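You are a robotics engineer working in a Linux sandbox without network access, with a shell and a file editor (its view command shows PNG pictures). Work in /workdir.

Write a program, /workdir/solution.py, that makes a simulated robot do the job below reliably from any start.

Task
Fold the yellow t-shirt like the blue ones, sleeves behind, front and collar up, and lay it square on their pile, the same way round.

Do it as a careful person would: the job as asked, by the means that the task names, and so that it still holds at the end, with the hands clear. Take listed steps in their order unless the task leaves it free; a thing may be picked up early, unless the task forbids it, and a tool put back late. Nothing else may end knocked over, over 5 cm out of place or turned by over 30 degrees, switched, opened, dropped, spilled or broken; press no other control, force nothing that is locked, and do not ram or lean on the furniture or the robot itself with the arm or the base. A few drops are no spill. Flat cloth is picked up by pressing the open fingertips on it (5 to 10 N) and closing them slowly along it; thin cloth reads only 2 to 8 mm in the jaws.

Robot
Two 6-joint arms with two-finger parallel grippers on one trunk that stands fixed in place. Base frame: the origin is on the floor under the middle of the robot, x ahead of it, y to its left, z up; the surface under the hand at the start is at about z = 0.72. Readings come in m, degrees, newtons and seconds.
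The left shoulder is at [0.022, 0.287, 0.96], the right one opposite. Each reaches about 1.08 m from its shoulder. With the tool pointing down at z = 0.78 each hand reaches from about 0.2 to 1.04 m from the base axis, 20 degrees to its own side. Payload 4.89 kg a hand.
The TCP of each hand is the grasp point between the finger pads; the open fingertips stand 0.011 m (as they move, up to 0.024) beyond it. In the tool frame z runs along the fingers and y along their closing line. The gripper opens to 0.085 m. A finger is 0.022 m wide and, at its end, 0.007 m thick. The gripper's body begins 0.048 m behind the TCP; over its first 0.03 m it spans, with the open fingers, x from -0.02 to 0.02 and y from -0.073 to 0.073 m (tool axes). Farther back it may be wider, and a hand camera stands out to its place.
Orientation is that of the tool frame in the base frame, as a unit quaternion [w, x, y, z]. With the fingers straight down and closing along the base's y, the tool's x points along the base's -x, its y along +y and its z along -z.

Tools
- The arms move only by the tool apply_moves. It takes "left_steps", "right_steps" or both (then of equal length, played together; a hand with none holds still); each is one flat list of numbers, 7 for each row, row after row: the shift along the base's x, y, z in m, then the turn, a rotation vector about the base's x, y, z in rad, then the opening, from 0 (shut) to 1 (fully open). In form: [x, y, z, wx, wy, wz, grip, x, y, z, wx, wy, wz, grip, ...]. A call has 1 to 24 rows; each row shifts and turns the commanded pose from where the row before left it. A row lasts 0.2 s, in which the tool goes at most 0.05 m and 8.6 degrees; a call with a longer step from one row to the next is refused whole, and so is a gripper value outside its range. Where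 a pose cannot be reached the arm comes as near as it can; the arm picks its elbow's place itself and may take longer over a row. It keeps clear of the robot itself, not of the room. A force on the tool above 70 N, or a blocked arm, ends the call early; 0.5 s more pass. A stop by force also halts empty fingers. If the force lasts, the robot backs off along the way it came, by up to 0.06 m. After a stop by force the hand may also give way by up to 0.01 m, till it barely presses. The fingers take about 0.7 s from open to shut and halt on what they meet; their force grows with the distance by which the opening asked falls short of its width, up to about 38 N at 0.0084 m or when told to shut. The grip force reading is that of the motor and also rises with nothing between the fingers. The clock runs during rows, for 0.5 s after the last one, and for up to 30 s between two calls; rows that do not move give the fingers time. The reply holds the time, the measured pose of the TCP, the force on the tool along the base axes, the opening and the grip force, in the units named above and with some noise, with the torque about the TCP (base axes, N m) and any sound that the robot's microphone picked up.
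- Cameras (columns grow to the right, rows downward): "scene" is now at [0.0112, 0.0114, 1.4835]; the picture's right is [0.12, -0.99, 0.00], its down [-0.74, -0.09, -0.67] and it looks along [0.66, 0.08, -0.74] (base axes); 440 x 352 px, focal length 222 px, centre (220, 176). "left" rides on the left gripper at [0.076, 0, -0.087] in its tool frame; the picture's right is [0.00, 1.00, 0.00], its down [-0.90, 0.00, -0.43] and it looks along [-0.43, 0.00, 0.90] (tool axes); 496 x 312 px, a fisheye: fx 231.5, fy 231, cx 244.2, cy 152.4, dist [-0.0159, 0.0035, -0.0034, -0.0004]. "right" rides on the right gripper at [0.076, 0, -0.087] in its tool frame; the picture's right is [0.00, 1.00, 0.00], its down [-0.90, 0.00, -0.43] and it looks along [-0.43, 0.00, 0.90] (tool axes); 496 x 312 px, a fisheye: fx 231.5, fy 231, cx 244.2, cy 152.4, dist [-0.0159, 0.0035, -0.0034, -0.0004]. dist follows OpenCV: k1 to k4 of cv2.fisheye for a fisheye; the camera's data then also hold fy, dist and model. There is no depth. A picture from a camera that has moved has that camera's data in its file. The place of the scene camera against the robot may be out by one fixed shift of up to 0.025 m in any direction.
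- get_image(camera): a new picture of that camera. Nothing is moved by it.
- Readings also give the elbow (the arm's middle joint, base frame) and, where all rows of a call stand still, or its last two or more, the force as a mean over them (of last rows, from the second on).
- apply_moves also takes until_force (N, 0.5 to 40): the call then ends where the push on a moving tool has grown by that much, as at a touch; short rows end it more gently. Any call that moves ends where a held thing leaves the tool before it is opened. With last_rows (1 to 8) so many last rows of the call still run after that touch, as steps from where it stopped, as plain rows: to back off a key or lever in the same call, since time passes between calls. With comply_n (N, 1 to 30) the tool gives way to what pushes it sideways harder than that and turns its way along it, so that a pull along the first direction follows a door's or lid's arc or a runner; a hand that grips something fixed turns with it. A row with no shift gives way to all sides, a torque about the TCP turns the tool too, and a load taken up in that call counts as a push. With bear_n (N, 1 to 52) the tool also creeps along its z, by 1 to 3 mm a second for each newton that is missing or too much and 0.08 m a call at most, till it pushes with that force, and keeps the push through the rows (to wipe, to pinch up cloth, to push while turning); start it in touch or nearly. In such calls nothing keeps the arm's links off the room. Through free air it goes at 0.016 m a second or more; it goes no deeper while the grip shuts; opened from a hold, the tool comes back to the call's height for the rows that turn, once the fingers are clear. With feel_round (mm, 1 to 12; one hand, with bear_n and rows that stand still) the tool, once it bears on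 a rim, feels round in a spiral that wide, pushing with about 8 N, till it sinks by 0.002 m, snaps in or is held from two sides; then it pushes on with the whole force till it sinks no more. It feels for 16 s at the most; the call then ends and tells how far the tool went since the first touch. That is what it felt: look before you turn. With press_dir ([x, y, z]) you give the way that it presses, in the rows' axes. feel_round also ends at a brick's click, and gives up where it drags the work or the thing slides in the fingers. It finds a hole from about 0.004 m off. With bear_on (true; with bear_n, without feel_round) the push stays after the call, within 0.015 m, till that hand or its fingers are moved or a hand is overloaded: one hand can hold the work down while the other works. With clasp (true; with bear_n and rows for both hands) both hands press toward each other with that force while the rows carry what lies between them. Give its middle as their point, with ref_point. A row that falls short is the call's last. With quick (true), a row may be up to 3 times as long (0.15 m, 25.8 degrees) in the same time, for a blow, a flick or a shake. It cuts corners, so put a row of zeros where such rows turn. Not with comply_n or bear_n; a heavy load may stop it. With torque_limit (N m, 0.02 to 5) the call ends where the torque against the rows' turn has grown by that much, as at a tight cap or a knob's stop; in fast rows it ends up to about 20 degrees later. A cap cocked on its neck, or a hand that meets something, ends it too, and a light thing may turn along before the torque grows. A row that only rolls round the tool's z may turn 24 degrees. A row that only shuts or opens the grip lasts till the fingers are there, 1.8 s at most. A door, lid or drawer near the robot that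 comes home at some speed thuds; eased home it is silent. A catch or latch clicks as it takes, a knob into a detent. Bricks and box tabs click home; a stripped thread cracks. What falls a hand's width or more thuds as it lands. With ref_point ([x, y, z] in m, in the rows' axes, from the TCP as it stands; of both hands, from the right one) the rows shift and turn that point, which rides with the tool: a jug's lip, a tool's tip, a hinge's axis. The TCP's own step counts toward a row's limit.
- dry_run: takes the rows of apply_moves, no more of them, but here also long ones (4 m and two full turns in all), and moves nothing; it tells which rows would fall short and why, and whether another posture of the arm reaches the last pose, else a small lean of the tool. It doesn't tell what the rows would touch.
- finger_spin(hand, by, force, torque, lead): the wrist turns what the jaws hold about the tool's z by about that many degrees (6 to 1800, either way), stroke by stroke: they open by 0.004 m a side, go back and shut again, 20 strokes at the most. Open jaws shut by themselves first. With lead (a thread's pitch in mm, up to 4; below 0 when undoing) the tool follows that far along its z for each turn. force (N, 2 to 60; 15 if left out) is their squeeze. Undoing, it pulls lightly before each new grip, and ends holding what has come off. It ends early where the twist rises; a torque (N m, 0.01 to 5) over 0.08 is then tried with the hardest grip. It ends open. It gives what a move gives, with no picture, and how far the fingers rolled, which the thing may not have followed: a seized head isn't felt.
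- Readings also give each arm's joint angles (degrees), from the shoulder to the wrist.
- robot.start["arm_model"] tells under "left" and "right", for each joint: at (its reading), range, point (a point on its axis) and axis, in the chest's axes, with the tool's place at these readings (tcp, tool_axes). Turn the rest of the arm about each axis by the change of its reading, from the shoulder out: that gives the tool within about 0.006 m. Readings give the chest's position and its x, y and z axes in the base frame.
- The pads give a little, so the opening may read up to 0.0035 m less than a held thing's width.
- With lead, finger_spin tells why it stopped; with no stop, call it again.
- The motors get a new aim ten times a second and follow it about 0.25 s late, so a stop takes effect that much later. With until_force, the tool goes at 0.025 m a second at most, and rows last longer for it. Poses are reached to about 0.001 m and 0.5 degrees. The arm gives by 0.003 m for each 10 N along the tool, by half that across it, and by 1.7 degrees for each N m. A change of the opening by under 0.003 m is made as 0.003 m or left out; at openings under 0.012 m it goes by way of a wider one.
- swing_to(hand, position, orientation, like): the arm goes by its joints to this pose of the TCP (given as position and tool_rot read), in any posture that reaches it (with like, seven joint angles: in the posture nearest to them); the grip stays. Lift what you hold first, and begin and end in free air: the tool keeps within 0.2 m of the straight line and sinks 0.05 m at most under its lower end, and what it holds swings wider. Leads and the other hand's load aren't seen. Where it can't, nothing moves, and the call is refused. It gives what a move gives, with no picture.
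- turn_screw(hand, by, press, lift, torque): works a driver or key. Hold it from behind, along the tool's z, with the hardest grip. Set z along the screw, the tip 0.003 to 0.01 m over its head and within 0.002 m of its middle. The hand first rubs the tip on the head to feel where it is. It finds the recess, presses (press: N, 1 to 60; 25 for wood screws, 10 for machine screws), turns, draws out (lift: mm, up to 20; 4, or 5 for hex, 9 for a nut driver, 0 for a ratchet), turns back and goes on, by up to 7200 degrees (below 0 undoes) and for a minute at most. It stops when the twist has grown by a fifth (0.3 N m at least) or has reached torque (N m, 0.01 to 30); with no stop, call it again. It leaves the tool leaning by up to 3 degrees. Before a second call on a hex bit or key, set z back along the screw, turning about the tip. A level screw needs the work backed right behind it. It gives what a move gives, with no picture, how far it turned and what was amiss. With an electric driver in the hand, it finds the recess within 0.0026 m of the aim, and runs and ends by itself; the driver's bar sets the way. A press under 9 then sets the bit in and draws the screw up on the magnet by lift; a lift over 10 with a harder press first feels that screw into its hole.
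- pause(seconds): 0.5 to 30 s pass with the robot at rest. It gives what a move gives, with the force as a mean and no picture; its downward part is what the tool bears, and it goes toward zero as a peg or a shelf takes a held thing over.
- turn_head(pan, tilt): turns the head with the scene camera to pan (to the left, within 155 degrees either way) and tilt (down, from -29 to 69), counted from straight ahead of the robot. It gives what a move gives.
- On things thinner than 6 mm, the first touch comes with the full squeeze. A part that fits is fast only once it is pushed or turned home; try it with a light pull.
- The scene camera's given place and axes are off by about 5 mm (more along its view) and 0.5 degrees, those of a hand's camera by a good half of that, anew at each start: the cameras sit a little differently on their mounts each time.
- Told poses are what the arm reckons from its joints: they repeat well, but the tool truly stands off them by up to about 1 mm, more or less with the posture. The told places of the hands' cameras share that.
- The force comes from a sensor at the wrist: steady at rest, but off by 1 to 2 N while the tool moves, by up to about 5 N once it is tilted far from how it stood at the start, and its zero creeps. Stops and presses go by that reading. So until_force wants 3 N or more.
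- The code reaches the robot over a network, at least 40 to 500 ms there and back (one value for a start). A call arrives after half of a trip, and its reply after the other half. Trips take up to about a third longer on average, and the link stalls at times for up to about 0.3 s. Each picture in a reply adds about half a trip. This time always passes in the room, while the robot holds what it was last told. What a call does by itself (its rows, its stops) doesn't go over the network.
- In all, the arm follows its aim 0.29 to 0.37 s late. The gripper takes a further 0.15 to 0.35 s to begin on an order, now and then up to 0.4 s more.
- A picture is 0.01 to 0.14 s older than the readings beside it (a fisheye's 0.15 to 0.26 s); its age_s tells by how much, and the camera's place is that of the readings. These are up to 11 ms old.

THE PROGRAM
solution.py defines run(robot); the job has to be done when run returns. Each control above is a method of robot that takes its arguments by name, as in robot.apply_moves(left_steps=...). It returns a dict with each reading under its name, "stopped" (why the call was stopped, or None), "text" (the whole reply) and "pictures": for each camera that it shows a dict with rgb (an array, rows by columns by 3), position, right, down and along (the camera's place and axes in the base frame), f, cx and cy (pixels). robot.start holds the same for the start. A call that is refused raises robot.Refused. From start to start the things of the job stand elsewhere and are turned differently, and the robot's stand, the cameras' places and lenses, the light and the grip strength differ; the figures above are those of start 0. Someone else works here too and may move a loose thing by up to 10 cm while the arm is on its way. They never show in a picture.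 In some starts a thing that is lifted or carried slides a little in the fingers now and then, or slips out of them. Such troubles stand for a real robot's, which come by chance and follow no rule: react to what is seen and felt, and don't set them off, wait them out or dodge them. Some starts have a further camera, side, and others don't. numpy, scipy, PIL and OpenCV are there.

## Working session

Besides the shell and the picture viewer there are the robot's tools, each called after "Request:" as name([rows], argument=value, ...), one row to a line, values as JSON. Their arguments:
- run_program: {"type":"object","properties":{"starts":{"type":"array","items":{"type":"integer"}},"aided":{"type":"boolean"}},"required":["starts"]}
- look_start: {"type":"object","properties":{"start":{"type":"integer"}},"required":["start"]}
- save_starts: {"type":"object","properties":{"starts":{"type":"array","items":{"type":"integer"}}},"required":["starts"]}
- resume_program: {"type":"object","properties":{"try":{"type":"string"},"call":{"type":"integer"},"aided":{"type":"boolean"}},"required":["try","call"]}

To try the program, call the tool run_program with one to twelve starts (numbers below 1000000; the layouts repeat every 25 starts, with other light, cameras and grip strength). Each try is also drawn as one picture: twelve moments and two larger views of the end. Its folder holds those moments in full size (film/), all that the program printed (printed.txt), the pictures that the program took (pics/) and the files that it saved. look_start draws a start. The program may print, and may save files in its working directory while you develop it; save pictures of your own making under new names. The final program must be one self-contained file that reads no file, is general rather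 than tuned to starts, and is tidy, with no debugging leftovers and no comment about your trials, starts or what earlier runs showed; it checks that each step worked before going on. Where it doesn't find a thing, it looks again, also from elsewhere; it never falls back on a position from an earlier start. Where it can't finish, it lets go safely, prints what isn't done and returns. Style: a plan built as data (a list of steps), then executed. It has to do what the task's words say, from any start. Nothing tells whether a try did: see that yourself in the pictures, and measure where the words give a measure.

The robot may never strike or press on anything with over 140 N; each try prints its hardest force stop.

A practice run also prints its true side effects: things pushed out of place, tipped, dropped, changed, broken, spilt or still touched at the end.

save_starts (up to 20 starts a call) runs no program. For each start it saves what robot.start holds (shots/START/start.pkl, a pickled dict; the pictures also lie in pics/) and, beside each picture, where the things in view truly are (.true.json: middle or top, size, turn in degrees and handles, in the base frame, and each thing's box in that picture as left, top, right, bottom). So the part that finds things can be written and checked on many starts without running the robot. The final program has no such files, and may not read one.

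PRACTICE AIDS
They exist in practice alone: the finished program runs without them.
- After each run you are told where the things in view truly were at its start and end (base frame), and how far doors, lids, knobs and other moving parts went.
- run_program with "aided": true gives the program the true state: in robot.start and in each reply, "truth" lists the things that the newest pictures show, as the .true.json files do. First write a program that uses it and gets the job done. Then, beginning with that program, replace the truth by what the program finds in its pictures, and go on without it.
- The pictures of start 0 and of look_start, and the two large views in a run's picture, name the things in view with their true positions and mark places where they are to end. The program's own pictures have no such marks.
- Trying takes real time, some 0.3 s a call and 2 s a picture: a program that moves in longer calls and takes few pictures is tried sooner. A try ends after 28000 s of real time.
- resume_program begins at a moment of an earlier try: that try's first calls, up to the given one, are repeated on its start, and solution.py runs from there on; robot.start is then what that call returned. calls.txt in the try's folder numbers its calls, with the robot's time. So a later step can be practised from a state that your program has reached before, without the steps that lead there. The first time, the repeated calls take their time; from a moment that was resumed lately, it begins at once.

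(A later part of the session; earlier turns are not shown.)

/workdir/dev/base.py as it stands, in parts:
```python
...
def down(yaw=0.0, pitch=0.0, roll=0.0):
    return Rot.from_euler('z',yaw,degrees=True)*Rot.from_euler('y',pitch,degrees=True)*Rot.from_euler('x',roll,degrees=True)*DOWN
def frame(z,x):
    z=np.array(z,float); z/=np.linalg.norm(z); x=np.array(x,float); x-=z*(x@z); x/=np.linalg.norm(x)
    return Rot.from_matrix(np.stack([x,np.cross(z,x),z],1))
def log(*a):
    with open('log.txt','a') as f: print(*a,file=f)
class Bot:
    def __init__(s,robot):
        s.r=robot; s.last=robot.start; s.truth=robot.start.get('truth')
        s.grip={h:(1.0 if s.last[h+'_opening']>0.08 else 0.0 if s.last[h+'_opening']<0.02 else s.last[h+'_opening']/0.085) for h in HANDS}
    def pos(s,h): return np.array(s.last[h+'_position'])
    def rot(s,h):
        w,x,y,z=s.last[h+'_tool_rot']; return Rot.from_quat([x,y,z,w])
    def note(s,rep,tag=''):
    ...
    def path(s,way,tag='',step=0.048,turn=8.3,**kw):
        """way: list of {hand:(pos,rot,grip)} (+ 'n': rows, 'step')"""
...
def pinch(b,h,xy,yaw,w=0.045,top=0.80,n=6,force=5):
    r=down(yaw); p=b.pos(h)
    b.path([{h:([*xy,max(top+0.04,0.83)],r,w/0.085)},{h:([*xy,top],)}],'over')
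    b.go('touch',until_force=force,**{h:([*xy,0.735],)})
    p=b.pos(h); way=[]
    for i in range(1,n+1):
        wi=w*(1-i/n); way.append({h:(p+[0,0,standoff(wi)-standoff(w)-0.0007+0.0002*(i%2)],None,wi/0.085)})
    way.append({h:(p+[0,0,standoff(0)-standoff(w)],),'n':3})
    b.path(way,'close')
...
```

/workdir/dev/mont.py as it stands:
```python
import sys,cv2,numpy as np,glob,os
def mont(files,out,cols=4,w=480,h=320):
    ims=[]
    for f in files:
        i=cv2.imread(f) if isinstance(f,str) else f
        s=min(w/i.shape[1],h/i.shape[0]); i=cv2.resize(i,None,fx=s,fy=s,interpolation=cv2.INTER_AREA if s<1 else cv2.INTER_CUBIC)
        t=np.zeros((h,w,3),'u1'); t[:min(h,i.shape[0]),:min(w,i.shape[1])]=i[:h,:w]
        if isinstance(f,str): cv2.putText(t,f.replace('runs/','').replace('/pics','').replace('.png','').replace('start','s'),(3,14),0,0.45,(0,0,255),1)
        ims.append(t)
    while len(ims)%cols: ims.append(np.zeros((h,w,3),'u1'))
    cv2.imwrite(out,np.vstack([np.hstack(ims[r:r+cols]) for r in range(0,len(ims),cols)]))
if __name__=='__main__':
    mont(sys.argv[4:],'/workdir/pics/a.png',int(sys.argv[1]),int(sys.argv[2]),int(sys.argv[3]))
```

View /workdir/pics/a.png

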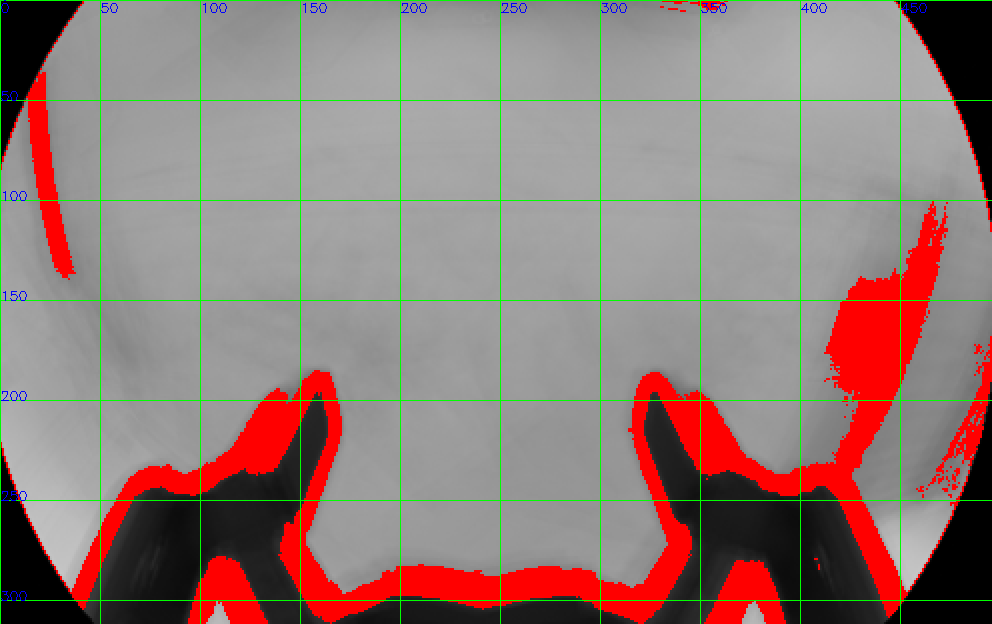

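```bash
mkdir -p /workdir/src && cd /workdir && cat > src/a_core.py <<'E'
"""Fold the yellow t-shirt like the blue ones and lay it square on their pile."""
from dataclasses import dataclass, replace

import cv2
import numpy as np
from scipy import ndimage, optimize
from scipy.spatial.transform import Rotation

HANDS = ("left", "right")
SIDE = {"left": 1.0, "right": -1.0}
OTHER = {"left": "right", "right": "left"}
TABLE_Z = 0.72
FULL_OPEN = 0.085


class Setback(Exception):
    """A step did not have the effect that it was meant to have."""


# ---------------------------------------------------------------- plane geometry

def unit(v):
    v = np.asarray(v, float)
    return v / np.maximum(np.linalg.norm(v, axis=-1, keepdims=True), 1e-9)


def norm(v):
    return np.linalg.norm(v, axis=-1)


def heading(angle):
    return np.stack([np.cos(angle), np.sin(angle)], -1)


def bearing(v):
    return np.arctan2(v[..., 1], v[..., 0])


def left_of(v):
    return np.stack([-v[..., 1], v[..., 0]], -1)


def wrap(angle, period=2 * np.pi):
    return (angle + period / 2) % period - period / 2


def at(xy, height):
    """The point so high over the table."""
    return np.array([xy[0], xy[1], TABLE_Z + height])


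# ---------------------------------------------------------------- kinematics

UPPER_ARM, FOREARM, WRIST_SIDE, WRIST_OUT, HAND_LENGTH = 0.425, 0.392, 0.134, 0.0997, 0.2422
BASE = {hand: np.array([0.06, 0.42 * SIDE[hand], 0.96]) for hand in HANDS}
LONGEST, SHORTEST = UPPER_ARM + FOREARM - 0.022, 0.20
POINTING_DOWN = Rotation.from_quat([0, 1, 0, 0])


def arm_plane(hand, wrist):
    """The level axes along and across the plane in which the arm bends."""
    d = wrist[..., :2] - BASE[hand][:2]
    along = heading(bearing(d) + SIDE[hand] * np.arcsin(np.minimum(WRIST_SIDE / norm(d), 1.0)))
    flat = np.zeros_like(along[..., :1])
    return np.concatenate([along, flat], -1), np.concatenate([left_of(along), flat], -1)


def stretch(hand, position, finger_axis):
    """How far the end of the forearm is from the shoulder at this pose."""
    wrist = position - HAND_LENGTH * finger_axis
    along, across = arm_plane(hand, wrist)
    end = wrist - WRIST_OUT * unit(np.cross(finger_axis, across)) - BASE[hand]
    return np.hypot((end * along).sum(-1), end[..., 2])


def outward(hand, xy):
    return unit(np.asarray(xy)[..., :2] - BASE[hand][:2])


def lean_needed(hand, position):
    """The least lean of the fingers, away from the arm's base, that reaches a point (pi: none does)."""
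    position = np.asarray(position, float)[..., None, :]
    leans = np.radians(np.arange(0, 61, 1.5))
    leans = np.concatenate([leans, -leans[1:20]])[:, None]
    level = np.sin(leans) * outward(hand, position)
    axis = np.concatenate([level, np.broadcast_to(-np.cos(leans), level.shape[:-1] + (1,))], -1)
    length = stretch(hand, position, axis)
    fits = (length < LONGEST) & (length > SHORTEST)
    return np.where(fits.any(-1), leans[fits.argmax(-1), 0], np.pi)


def tip_standoff(opening):
    """How far the fingertips stand beyond the TCP; the fingers swing on an arc."""
    return 0.011 + 0.057 * (np.sqrt(1 - (opening / 0.114 - 0.087) ** 2) - 0.755)


@dataclass
class Pose:
    """At yaw 0 the hand's camera looks ahead; tilt is the level vector (rad) that the fingers lean towards."""
    position: np.ndarray
    yaw: float
    tilt: np.ndarray
    opening: float

    def rotation(self):
        lean = Rotation.from_rotvec([self.tilt[1], -self.tilt[0], 0])
        return lean * Rotation.from_rotvec([0, 0, self.yaw]) * POINTING_DOWN

    def towards(self, other, share):
        return Pose(*(a + share * (b - a) for a, b in zip(vars(self).values(), vars(other).values())))


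def within_reach(hand, pose):
    """The same pose, leaning as much more as the arm needs to get there."""
    out = outward(hand, pose.position)
    extra = np.radians(np.arange(0, 60, 0.5))
    extra = np.concatenate([extra, -extra[1:60]])
    tilts = pose.tilt + extra[:, None] * out
    angle = norm(tilts)[:, None]
    length = stretch(hand, pose.position, np.hstack([np.sin(angle) * unit(tilts), -np.cos(angle)]))
    excess = np.maximum(np.maximum(length - LONGEST, SHORTEST - length), 0)
    return replace(pose, tilt=tilts[excess.argmin()])


def yaw_in_range(hand, xy, yaw, period=2 * np.pi):
    """The equivalent yaw that is nearest to the middle of the wrist's range."""
    middle = bearing(outward(hand, xy)) + SIDE[hand] * 0.2
    return middle + wrap(yaw - middle, period)


def arm_outline(reading, hand):
    """The arm as (end, end, radius) capsules."""
    w, x, y, z = reading[hand + "_tool_rot"]
    tool = Rotation.from_quat([x, y, z, w]).as_matrix()
    tcp, elbow = np.array(reading[hand + "_position"]), np.array(reading[hand + "_elbow"])
    wrist = tcp - HAND_LENGTH * tool[:, 2]
    _, across = arm_plane(hand, wrist)
    inward = -SIDE[hand] * across
    corner = wrist - WRIST_OUT * unit(np.cross(tool[:, 2], across))
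    forearm_end = corner - 0.127 * inward
    base = BASE[hand]
    return [(base - [0, 0, 0.17], base, 0.08), (base, base + 0.15 * inward, 0.085),
            (base + 0.138 * inward, elbow + 0.131 * inward, 0.07), (elbow + 0.14 * inward, elbow, 0.085),
            (elbow, forearm_end, 0.06), (forearm_end, corner, 0.06), (corner, wrist, 0.06),
            (wrist - 0.02 * tool[:, 2], tcp - 0.09 * tool[:, 2], 0.06),
            (tcp - 0.07 * tool[:, 2] - 0.045 * tool[:, 1], tcp - 0.07 * tool[:, 2] + 0.045 * tool[:, 1], 0.04),
            (tcp - 0.1 * tool[:, 2], tcp - 0.095 * tool[:, 2] + 0.076 * tool[:, 0], 0.03),
            *((tcp - 0.05 * tool[:, 2] + side, tcp + 0.012 * tool[:, 2] + side, 0.018)
              for side in np.outer([-0.5, 0.5], tool[:, 1]) * (reading[hand + "_opening"] + 0.01))]


# ---------------------------------------------------------------- motion

class Arms:
    """Moves the two hands through waypoints and keeps the newest readings."""

    def __init__(self, robot):
        self.robot = robot
        self.reading = robot.start
        self.pose = {}
        for hand in HANDS:
            width = self.reading[hand + "_opening"]
            self.pose[hand] = self.measured(hand, 0.0 if width < 0.015 else min(width, FULL_OPEN))

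    def position(self, hand):
        return np.array(self.reading[hand + "_position"])

    def rotation(self, hand):
        w, x, y, z = self.reading[hand + "_tool_rot"]
        return Rotation.from_quat([x, y, z, w])

    def measured(self, hand, opening):
        axis = self.rotation(hand).apply([0, 0, 1])
        pose = Pose(self.position(hand), 0.0, unit(axis[:2]) * np.arccos(np.clip(-axis[2], -1, 1)), opening)
        yaw = (pose.rotation().inv() * self.rotation(hand)).as_rotvec()[2]
        return replace(pose, yaw=yaw_in_range(hand, pose.position, -yaw))

    def holds(self, hand):
        return self.pose[hand].opening == 0 and self.reading[hand + "_opening"] > 0.0008

    def move(self, *waypoints, step=0.045, settle=0, **options):
        """Each waypoint maps hands to the Pose fields that change; "rows" and "step" slow it down."""
        quick = step > 0.05
        hands = [hand for hand in HANDS if any(hand in point for point in waypoints)]
        track = {hand: [] for hand in hands}
        now = dict(self.pose)
        for point in waypoints:
            goal = {hand: replace(now[hand], **point.get(hand, {})) for hand in hands}
            count = point.get("rows", 1)
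            for hand in hands:
                a, b = within_reach(hand, now[hand]), within_reach(hand, goal[hand])
                turn = np.hypot(b.yaw - a.yaw, norm(b.tilt - a.tilt))
                count = max(count, norm(b.position - a.position) / point.get("step", step),
                            turn / (0.28 if quick else 0.13))
            count = int(np.ceil(count))
            for hand in hands:
                track[hand] += [within_reach(hand, now[hand].towards(goal[hand], (i + 1) / count))
                                for i in range(count)]
            now.update(goal)
        for hand in hands:
            track[hand] += track[hand][-1:] * settle
        stopped = self.play(track, quick, options)
        for hand in hands:
            missed = norm(self.position(hand) - now[hand].position) > 0.012
            self.pose[hand] = self.measured(hand, now[hand].opening) if missed else now[hand]
            if stopped and not missed:
                self.pose[hand] = replace(now[hand], position=self.position(hand))
            if missed and not (stopped and "until_force" in options):
                raise Setback(f"the {hand} hand did not get where it was sent")
        return stopped

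    def play(self, track, quick, options):
        longest, widest = (0.14, 0.42) if quick else (0.049, 0.147)
        last = {hand: (self.position(hand), self.rotation(hand)) for hand in track}
        rows = {hand: [] for hand in track}
        for poses in zip(*track.values()):
            steps = {}
            for hand, pose in zip(track, poses):
                shift, turn = pose.position - last[hand][0], (pose.rotation() * last[hand][1].inv()).as_rotvec()
                steps[hand], last[hand] = (shift, turn, pose.opening), (pose.position, pose.rotation())
            parts = max(int(max(norm(s) / longest, norm(t) / widest)) + 1 for s, t, _ in steps.values())
            for hand, (shift, turn, opening) in steps.items():
                rows[hand] += [[*shift / parts, *turn / parts, np.clip(opening / FULL_OPEN, 0, 1)]] * parts
        if quick:
            options = dict(options, quick=True)
        for first in range(0, len(next(iter(rows.values()))), 24):
            steps = {hand + "_steps": [float(v) for row in rows[hand][first:first + 24] for v in row]
                     for hand in rows}
            self.reading = self.robot.apply_moves(**steps, **options)
            if self.reading["stopped"]:
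                break
        return self.reading["stopped"]


# ---------------------------------------------------------------- cameras

OWN_FINGERS = np.array([(25, 312), (60, 228), (108, 226), (130, 188), (165, 179), (176, 212), (160, 275),
                        (328, 275), (311, 212), (322, 179), (358, 188), (380, 226), (428, 228), (465, 312)])


def project(picture, points):
    """Pixel columns and rows of points given in the base frame."""
    d = points - np.asarray(picture["position"])
    x, y, z = (d @ np.asarray(picture[axis]) for axis in ("right", "down", "along"))
    if picture.get("model") == "fisheye":
        radius = np.hypot(x, y) + 1e-9
        angle = np.arctan2(radius, z)
        scale = angle * np.polyval([*picture["dist"][::-1], 1.0], np.minimum(angle, 1.4) ** 2) / radius
    else:
        scale = 1 / np.maximum(z, 1e-3)
    return picture["cx"] + picture["f"] * x * scale, picture["cy"] + picture.get("fy", picture["f"]) * y * scale


def unobstructed(picture, camera, reading):
    """The pixels that show the room rather than the robot or the lens's rim."""
    clear = np.zeros(picture["rgb"].shape[:2], np.uint8)
    clear[2:-2, 2:-2] = 1
    if camera in HANDS:
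        rows, columns = np.indices(clear.shape)
        clear[np.hypot(columns - picture["cx"], rows - picture["cy"]) > 240] = 0
        cv2.fillPoly(clear, [OWN_FINGERS], 0)
    parts = [part for hand in HANDS for part in arm_outline(reading, hand)[:5 if hand == camera else None]]
    parts += [(np.array([x, -0.55, 0.78]), np.array([x, 0.55, 0.78]), 0.05) for x in (0.02, 0.1, 0.17)]
    for a, b, radius in parts:
        beads = a + np.linspace(0, 1, 2 + int(3 * norm(b - a) / radius))[:, None] * (b - a)
        for bead, u, v in zip(beads, *project(picture, beads)):
            offset = bead - picture["position"]
            depth = offset @ picture["along"]
            if depth > 0.03 and max(abs(u), abs(v)) < 3000:
                size = picture["f"] * radius * (1.15 / norm(offset) if camera in HANDS else norm(offset) / depth ** 2)
                cv2.circle(clear, (int(u), int(v)), int(min(size, 2000)) + 1, 0, -1)
    return clear


@dataclass
class Grid:
    """A square map of the table's plane; its rows run against `ahead`, its columns to the right of it."""
    centre: np.ndarray
    half: float
    cell: float
    ahead: tuple = (1.0, 0.0)

    def __post_init__(self):
        self.size = int(round(2 * self.half / self.cell))
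        self.axes = np.stack([-left_of(np.asarray(self.ahead)), -np.asarray(self.ahead)])
        self.xy = self.place(np.stack(np.meshgrid(np.arange(self.size), np.arange(self.size)), -1))

    def place(self, pixels):
        return self.centre[:2] + (pixels - (self.size - 1) / 2) * self.cell @ self.axes

    def pixel(self, xy):
        return (xy - self.centre[:2]) @ self.axes.T / self.cell + (self.size - 1) / 2

    def sample(self, image, xy):
        pixels = self.pixel(np.asarray(xy))
        return ndimage.map_coordinates(image, [pixels[..., 1].ravel(), pixels[..., 0].ravel()], output=float,
                                       order=1, mode="nearest").reshape(pixels.shape[:-1])


class View:
    """A picture, and which part of it the robot leaves free."""

    def __init__(self, picture, camera, reading):
        self.picture, self.camera = picture, camera
        self.clear = unobstructed(picture, camera, reading)

    def flattened(self, grid, height):
        """The picture as seen from straight above, for things at this height: colours and validity."""
        points = np.dstack([grid.xy, np.full(grid.xy.shape[:2], TABLE_Z + height)])
        u, v = (a.astype(np.float32) for a in project(self.picture, points))
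        return (cv2.remap(self.picture["rgb"], u, v, cv2.INTER_CUBIC).astype(np.float32),
                cv2.remap(self.clear, u, v, cv2.INTER_NEAREST) > 0)

    def sharpness(self, xy):
        """Pixels per metre of table, along the worse direction."""
        eye = np.asarray(self.picture["position"])
        height = eye[2] - TABLE_Z
        return self.picture["f"] * height / (norm(xy - eye[:2]) ** 2 + height ** 2)


def yellowness(rgb):
    r, g, b = np.moveaxis(rgb.astype(np.float32), -1, 0)
    return 2 * (np.minimum(r, g) - b) / (r + g + 20) * (g > 0.66 * r) * (g < 1.2 * r)


def blueness(rgb):
    r, _, b = np.moveaxis(rgb.astype(np.float32), -1, 0)
    return 2 * (b - r) / (r + b + 20)


def largest_blob(mask):
    count, labels, stats, _ = cv2.connectedComponentsWithStats(mask.astype(np.uint8))
    return labels == 1 + stats[1:, cv2.CC_STAT_AREA].argmax() if count > 1 else np.zeros(mask.shape, bool)


def opened(mask, cells):
    disc = cv2.getStructuringElement(cv2.MORPH_ELLIPSE, (cells, cells))
    return cv2.morphologyEx(mask.astype(np.uint8), cv2.MORPH_OPEN, disc) > 0


E
cat > src/b_room.py <<'E'
# ---------------------------------------------------------------- finding the table

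@dataclass
class Table:
    """A rectangle: `inward` points away from the robot; the limits are along it and along its left."""
    inward: np.ndarray
    near: float
    far: float
    right: float
    left: float

    def margin(self, xy):
        """How far points lie inside the table's edge."""
        a, b = xy @ self.inward, xy @ left_of(self.inward)
        return np.minimum(np.minimum(a - self.near, self.far - a), np.minimum(b - self.right, self.left - b))


def find_yellow(views):
    """Where the largest yellow thing lies, roughly; None if there is none."""
    grid = Grid(np.array([0.55, 0.0]), 1.1, 0.008)
    votes, seen = np.zeros((2, grid.size, grid.size))
    for view in views:
        rgb, valid = view.flattened(grid, 0.02)
        votes += valid & (yellowness(rgb) > 0.4)
        seen += valid
    blob = largest_blob(opened((votes >= 0.6 * np.maximum(seen, 1)) & (norm(grid.xy) < 1.25), 3))
    return grid.xy[blob].mean(0) if blob.sum() * grid.cell ** 2 > 0.004 else None


def find_table(views, inside):
    """The table's edges are the straight lines round a point on it that all views put in the same place."""
    grid = Grid(inside, 1.2, 0.005)
    slopes = []
    for view in views:
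        rgb, valid = view.flattened(grid, 0.0)
        things = (yellowness(rgb) > 0.4) | (blueness(rgb) > np.median(blueness(rgb)[valid]) + 0.2)
        valid = ndimage.binary_erosion(valid & ~things, iterations=4)
        shade = np.log(cv2.GaussianBlur(rgb, (0, 0), 1.2) + 10)
        shade = shade + 3 * (shade - shade.mean(-1, keepdims=True))
        gradient = np.stack([cv2.Sobel(shade, cv2.CV_32F, 1, 0), cv2.Sobel(shade, cv2.CV_32F, 0, 1)], -1)
        gradient = gradient @ grid.axes.astype(np.float32)
        gradient /= np.sqrt((gradient ** 2).sum((2, 3), keepdims=True)) + 0.25
        slopes.append((gradient[..., 0] * valid[..., None], gradient[..., 1] * valid[..., None], valid.astype(np.float32)))

    def evidence(normal, offsets, spread):
        xy = inside + offsets[:, None, None] * normal + spread[:, None] * left_of(normal)
        u, v = np.moveaxis(grid.pixel(xy).astype(np.float32), -1, 0)
        total, weight = np.zeros(len(offsets)), np.full(len(offsets), 0.3 * len(spread))
        for layers in slopes:
            gx, gy, valid = (cv2.remap(layer, u, v, cv2.INTER_LINEAR) for layer in layers)
            count = valid.sum(1)
            total += np.sqrt(count * norm((gx * normal[0] + gy * normal[1]).sum(1)))
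            weight += count
        return (total / weight) ** 2

    def first_line(normal, spread):
        offsets = np.arange(0.2, 1.1, 0.005)
        strength = evidence(normal, offsets, spread)
        peaks = (strength == ndimage.maximum_filter1d(strength, 7)) & (strength > max(0.1, 0.55 * strength.max()))
        return offsets[peaks.argmax()] if peaks.any() else None

    offsets, spread = np.arange(0.05, 0.45, 0.005), np.arange(-0.6, 0.6, 0.01)
    angles = bearing(inside) + np.radians(np.arange(-50, 50, 0.7))
    strength = np.array([evidence(-heading(angle), offsets, spread) for angle in angles])
    i, j = np.unravel_index(strength.argmax(), strength.shape)
    if strength[i, j] < 0.1:
        return None
    inward, near = heading(angles[i]), offsets[j]
    depth = np.arange(0.02 - near, 0.6 - near, 0.01)
    far = first_line(inward, spread)
    left, right = first_line(left_of(inward), -depth), first_line(-left_of(inward), depth)
    if left is None:
        return None
    a, b = inside @ inward, inside @ left_of(inward)
    return Table(inward, a - near, a + (far or 0.6 - near), b - (right or left), b + left)


E
cat > dev/t_table.py <<'E'
import sys,pickle,time; sys.path.insert(0,'dev')
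exec(open('src/a_core.py').read()+open('src/b_room.py').read())
from mont import mont
ims=[]; T={}
for s in range(25):
    d=pickle.load(open(f'shots/{s}/start.pkl','rb')); t0=time.time()
    views=[View(d['pictures'][c],c,d) for c in ('scene','left','right')]
    c=find_yellow(views); t=find_table(views,c)
    print(s,c.round(2),None if t is None else np.round([np.degrees(bearing(t.inward)),t.near,t.far-t.near,t.left,t.left-t.right],3),round(time.time()-t0,1),d['chest position'][2])
    g=Grid(np.array([0.6,0]),1.2,0.008); im,v=views[0].flattened(g,0); im[~v]*=0.5; im=im.clip(0,255).astype('u1')
    if t: im[np.abs(t.margin(g.xy))<0.005]=(255,0,0); T[s]=vars(t)
    ims.append(im[30:270,:,::-1])
mont(ims,'pics/a.png',7,270,216); pickle.dump(T,open('dev/tables.pkl','wb'))
E
python3 dev/t_table.py
```

```text
0 [ 0.68 -0.04] [0.644 0.48  0.77  0.644 1.4  ] 0.7 0.9602
1 [0.62 0.04] [-0.22   0.43   0.775  0.701  1.4  ] 0.7 0.96
2 [ 0.62 -0.14] [0.512 0.383 0.76  0.542 0.915] 0.6 0.9601
3 [ 0.8  -0.08] [-0.026  0.582  0.79   0.656  1.405] 0.7 0.96
4 [ 0.75 -0.18] [0.195 0.477 0.755 0.488 1.39 ] 0.7 0.9598
5 [ 0.75 -0.14] [-0.051  0.484  0.775  0.505  1.41 ] 0.6 0.96
6 [ 0.75 -0.18] [-0.16   0.528  0.76   0.503  1.405] 0.7 0.9598
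7 [0.51 0.34] [44.321  0.428  0.75   0.557  1.33 ] 0.7 0.9601
8 [ 0.72 -0.01] [-0.093  0.529  0.75   0.7    1.395] 0.6 0.96
9 [ 0.37 -0.55] [-45.122   0.477   0.75    0.599   1.45 ] 0.7 0.9599
10 [0.61 0.4 ] None 0.6 0.9599
11 [0.74 0.08] [0.025 0.583 0.76  0.742 1.39 ] 0.6 0.9601
12 [0.49 0.46] None 0.4 0.96
13 [ 0.69 -0.15] [-0.283  0.432  0.78   0.489  1.385] 0.4 0.96
14 [ 0.75 -0.15] [0.225 0.476 0.6   0.542 1.395] 0.4 0.9601
15 [ 0.65 -0.08] [0.341 0.479 0.77  0.546 1.405] 0.4 0.9601
16 [ 0.43 -0.51] [-44.248   0.48    0.755   0.585   1.31 ] 0.4 0.9601
17 [ 0.76 -0.27] [-0.167  0.531  0.755  0.5    1.39 ] 0.4 0.9601
18 [ 0.74 -0.2 ] [0.208 0.476 0.785 0.495 1.395] 0.5 0.96
19 [ 0.73 -0.19] [0.203 0.483 0.775 0.442 1.395] 0.5 0.9599
20 [ 0.8  -0.22] [-0.237  0.533  0.795  0.448  1.39 ] 0.5 0.9599
21 [ 0.86 -0.23] [0.266 0.579 0.77  0.453 1.41 ] 0.5 0.96
22 [ 0.72 -0.09] [0.153 0.534 0.77  0.606 1.405] 0.5 0.9599
23 [ 0.78 -0.21] [-0.212  0.532  0.775  0.459  1.4  ] 0.4 0.9599
24 [ 0.8  -0.12] [0.366 0.523 0.6   0.551 1.41 ] 0.4 0.9601
numpy/_core/fromnumeric.py:3860: RuntimeWarning: Mean of empty slice.
  return _methods._mean(a, axis=axis, dtype=dtype,
numpy/_core/_methods.py:144: RuntimeWarning: invalid value encountered in divide
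  ret = ret.dtype.type(ret / rcount)
```

View /workdir/pics/a.png

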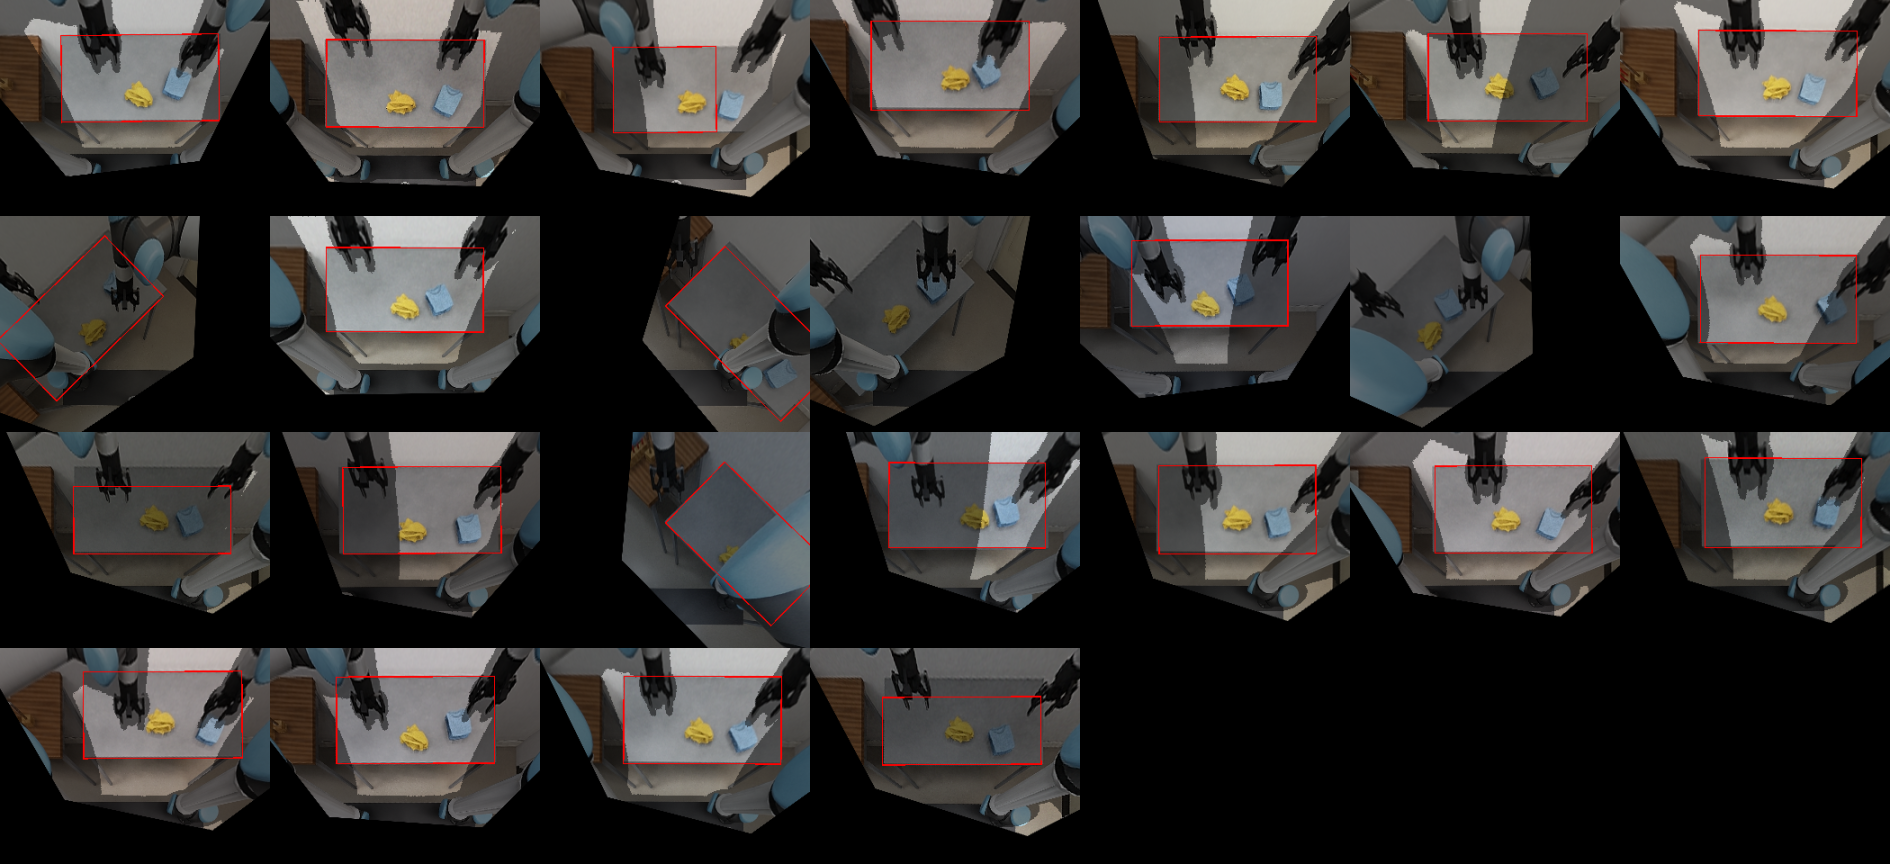

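```bash
cd /workdir && python3 - <<'E'
s=open('src/a_core.py').read()
i=s.index('def unobstructed'); j=s.index('@dataclass\nclass Grid')
s=s[:i]+'''def rays(picture, u, v):
    """Unit directions in the base frame through these pixels."""
    x, y = (u - picture["cx"]) / picture["f"], (v - picture["cy"]) / picture.get("fy", picture["f"])
    z = np.ones_like(x)
    if picture.get("model") == "fisheye":
        radius = np.hypot(x, y) + 1e-9
        z = radius / np.tan(radius / np.polyval([*picture["dist"][::-1], 1.0], radius ** 2))
    return unit(np.stack([x, y, z], -1) @ np.array([picture["right"], picture["down"], picture["along"]]))


def unobstructed(picture, camera, reading):
    """The pixels that show the room rather than the robot or the lens's rim."""
    height, width = picture["rgb"].shape[:2]
    u, v = np.meshgrid(np.arange(1.5, width, 4), np.arange(1.5, height, 4))
    sight = rays(picture, u, v)
    parts = [part for hand in HANDS for part in arm_outline(reading, hand)[:5 if hand == camera else None]]
    parts += [(np.array([x, -0.55, 0.78]), np.array([x, 0.55, 0.78]), 0.05) for x in (0.02, 0.1, 0.17)]
    clear = np.ones(u.shape, bool)
    for a, b, radius in parts:
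        beads = a - picture["position"] + np.linspace(0, 1, 2 + int(2 * norm(b - a) / radius))[:, None] * (b - a)
        clear &= (sight @ beads.T < np.sqrt(np.maximum(norm(beads) ** 2 - radius ** 2, 1e-4))).all(-1)
    if camera in HANDS:
        clear &= np.hypot(u - picture["cx"], v - picture["cy"]) < 242
    clear = cv2.resize(clear.astype(np.uint8), (width, height), interpolation=cv2.INTER_NEAREST)
    if camera in HANDS:
        cv2.fillPoly(clear, [OWN_FINGERS], 0)
    return cv2.erode(clear, np.ones((5, 5), np.uint8), borderValue=0)


'''+s[j:]
open('src/a_core.py','w').write(s)
s=open('src/b_room.py').read()
s=s.replace('''        things = (yellowness(rgb) > 0.4) | (blueness(rgb) > np.median(blueness(rgb)[valid]) + 0.2)
''','''        things = (yellowness(rgb) > 0.4) | (extra_blue(rgb, valid) > 0.17)
''')
s=s.replace('''def find_yellow(views):''','''def extra_blue(rgb, valid):
    """Blueness over that of the grey surroundings, which takes out the camera's colour cast."""
    blue = blueness(rgb)
    return (blue - np.median(blue[valid])) * valid if valid.any() else np.zeros_like(blue)


def find_yellow(views):''')
s+='''# ---------------------------------------------------------------- finding the pile

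@dataclass
class Pile:
    """The top shirt of the pile; `ahead` points to its collar."""
    centre: np.ndarray
    ahead: np.ndarray
    width: float
    length: float
    height: float

    def distance(self, xy):
        d = xy - self.centre
        return np.hypot(np.maximum(np.abs(d @ self.ahead) - self.length / 2, 0),
                        np.maximum(np.abs(d @ left_of(self.ahead)) - self.width / 2, 0))


def find_blue(views, table):
    """Where the largest blue thing on the table lies, roughly; None if there is none."""
    grid = Grid(np.array([0.55, 0.0]), 1.2, 0.008)
    on_table = table.margin(grid.xy) > 0.02
    votes, seen = np.zeros((2, grid.size, grid.size))
    for view in views:
        rgb, valid = view.flattened(grid, 0.03)
        votes += extra_blue(rgb, valid & on_table) > 0.17
        seen += valid
    blob = largest_blob(opened(votes >= 0.6 * np.maximum(seen, 1), 5))
    return grid.xy[blob].mean(0) if blob.sum() * grid.cell ** 2 > 0.008 else None


'''
open('src/b_room.py','w').write(s)
s=open('dev/t_table.py').read()
s=s.replace("T[s]=vars(t)","T[s]=dict(table=vars(t),heap=c,pile=find_blue(views,t))").replace("    print(s,","    if s in (2,7,9,10,12,14,16,24) or t is None or abs(t.left-t.right-1.4)>0.03: print(s,").replace(",d['chest position'][2]",",t and find_blue(views,t)")
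open('dev/t_table.py','w').write(s)
E
python3 dev/t_table.py
```

```text
2 [ 0.62 -0.14] [0.501 0.388 0.755 0.542 0.915] 0.6 None
7 [0.51 0.35] [44.138  0.433  0.77   0.557  1.4  ] 0.6 [0.8471521  0.16464725]
9 [ 0.37 -0.55] [-44.422   0.485   0.74    0.59    1.425] 0.6 [ 0.12311934 -0.87535802]
10 [0.62 0.4 ] [44.821  0.477  0.8    0.752  1.185] 0.6 None
12 [0.49 0.46] None 0.6 None
14 [ 0.75 -0.16] [0.298 0.478 0.77  0.541 1.4  ] 0.5 [ 0.72805678 -0.45338801]
15 [ 0.65 -0.08] [0.337 0.479 0.77  0.581 1.43 ] 0.5 [ 0.65790199 -0.54550077]
16 [ 0.43 -0.51] [-44.948   0.476   0.76    0.598   1.32 ] 0.5 [ 0.20911111 -0.85920988]
20 [ 0.8  -0.22] [-0.178  0.534  0.79   0.653  1.6  ] 0.5 [ 0.77945344 -0.60917863]
24 [ 0.8  -0.13] [-0.181  0.526  0.765  0.552  1.405] 0.5 [ 0.71630816 -0.47352266]
```

```bash
cd /workdir && cat > dev/t_feas.py <<'E'
import sys,pickle,time; sys.path.insert(0,'dev')
exec(open('src/a_core.py').read()+open('src/b_room.py').read())
from mont import mont
L={7:(45,.433,.557,(.85,.165)),10:(45,.48,.752,(.89,.12)),12:(45,.48,.75,(.756,.297)),9:(-45,.48,.59,(.12,-.87)),11:(0,.583,.742,(.875,-.227)),21:(0,.58,.453,(.8,-.66)),3:(0,.58,.656,(.87,-.35)),2:(0,.383,.542,(.6,-.465))}
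for z in (0.03,0.1,0.2,0.3,0.4,0.5,0.6):
    r=np.arange(0.2,1.25,0.01); l=np.degrees(lean_needed('left',np.stack([0.06+r,0.42+0*r,0.72+z+0*r],1)))
    print(z,'rmin0',r[l==0].min().round(2),[ (a,r[(l<=a)].max().round(2)) for a in (0,10,20,30,45,60)])
ims=[]
for s,(a,near,left,p) in L.items():
    t=Table(heading(np.radians(a)),near,near+.75,left-1.4,left); pile=Pile(np.array(p),t.inward,.2,.24,.04)
    g=Grid(np.array([0.6,0]),0.9,0.005); im=np.full((g.size,g.size,3),255,'u1')
    im[t.margin(g.xy)>0]=180; 
    for h,c in (('left',(255,0,0)),('right',(0,0,255))):
        d=norm(g.xy-BASE[h][:2])
        for r in (0.33,0.9,1.0): im[np.abs(d-r)<0.004]=c
    im[pile.distance(g.xy)==0]=(255,180,100); cv2.putText(im,str(s),(5,25),0,0.8,(0,0,0),2)
    ims.append(im[50:310])
mont(ims,'pics/a.png',4,360,260)
E
python3 dev/t_feas.py | sed 's/np.float64//g'
```

```text
0.03 rmin0 0.33 [(0, (0.9)), (10, (0.94)), (20, (0.97)), (30, (1.01)), (45, (1.04)), (60, (1.04))]
0.1 rmin0 0.31 [(0, (0.89)), (10, (0.93)), (20, (0.97)), (30, (1.01)), (45, (1.04)), (60, (1.05))]
0.2 rmin0 0.2 [(0, (0.87)), (10, (0.92)), (20, (0.96)), (30, (1.0)), (45, (1.04)), (60, (1.06))]
0.3 rmin0 0.2 [(0, (0.84)), (10, (0.88)), (20, (0.93)), (30, (0.98)), (45, (1.03)), (60, (1.05))]
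0.4 rmin0 0.2 [(0, (0.79)), (10, (0.84)), (20, (0.89)), (30, (0.94)), (45, (1.0)), (60, (1.04))]
0.5 rmin0 0.2 [(0, (0.72)), (10, (0.77)), (20, (0.83)), (30, (0.89)), (45, (0.96)), (60, (1.0))]
0.6 rmin0 0.2 [(0, (0.63)), (10, (0.68)), (20, (0.75)), (30, (0.82)), (45, (0.9)), (60, (0.96))]
```

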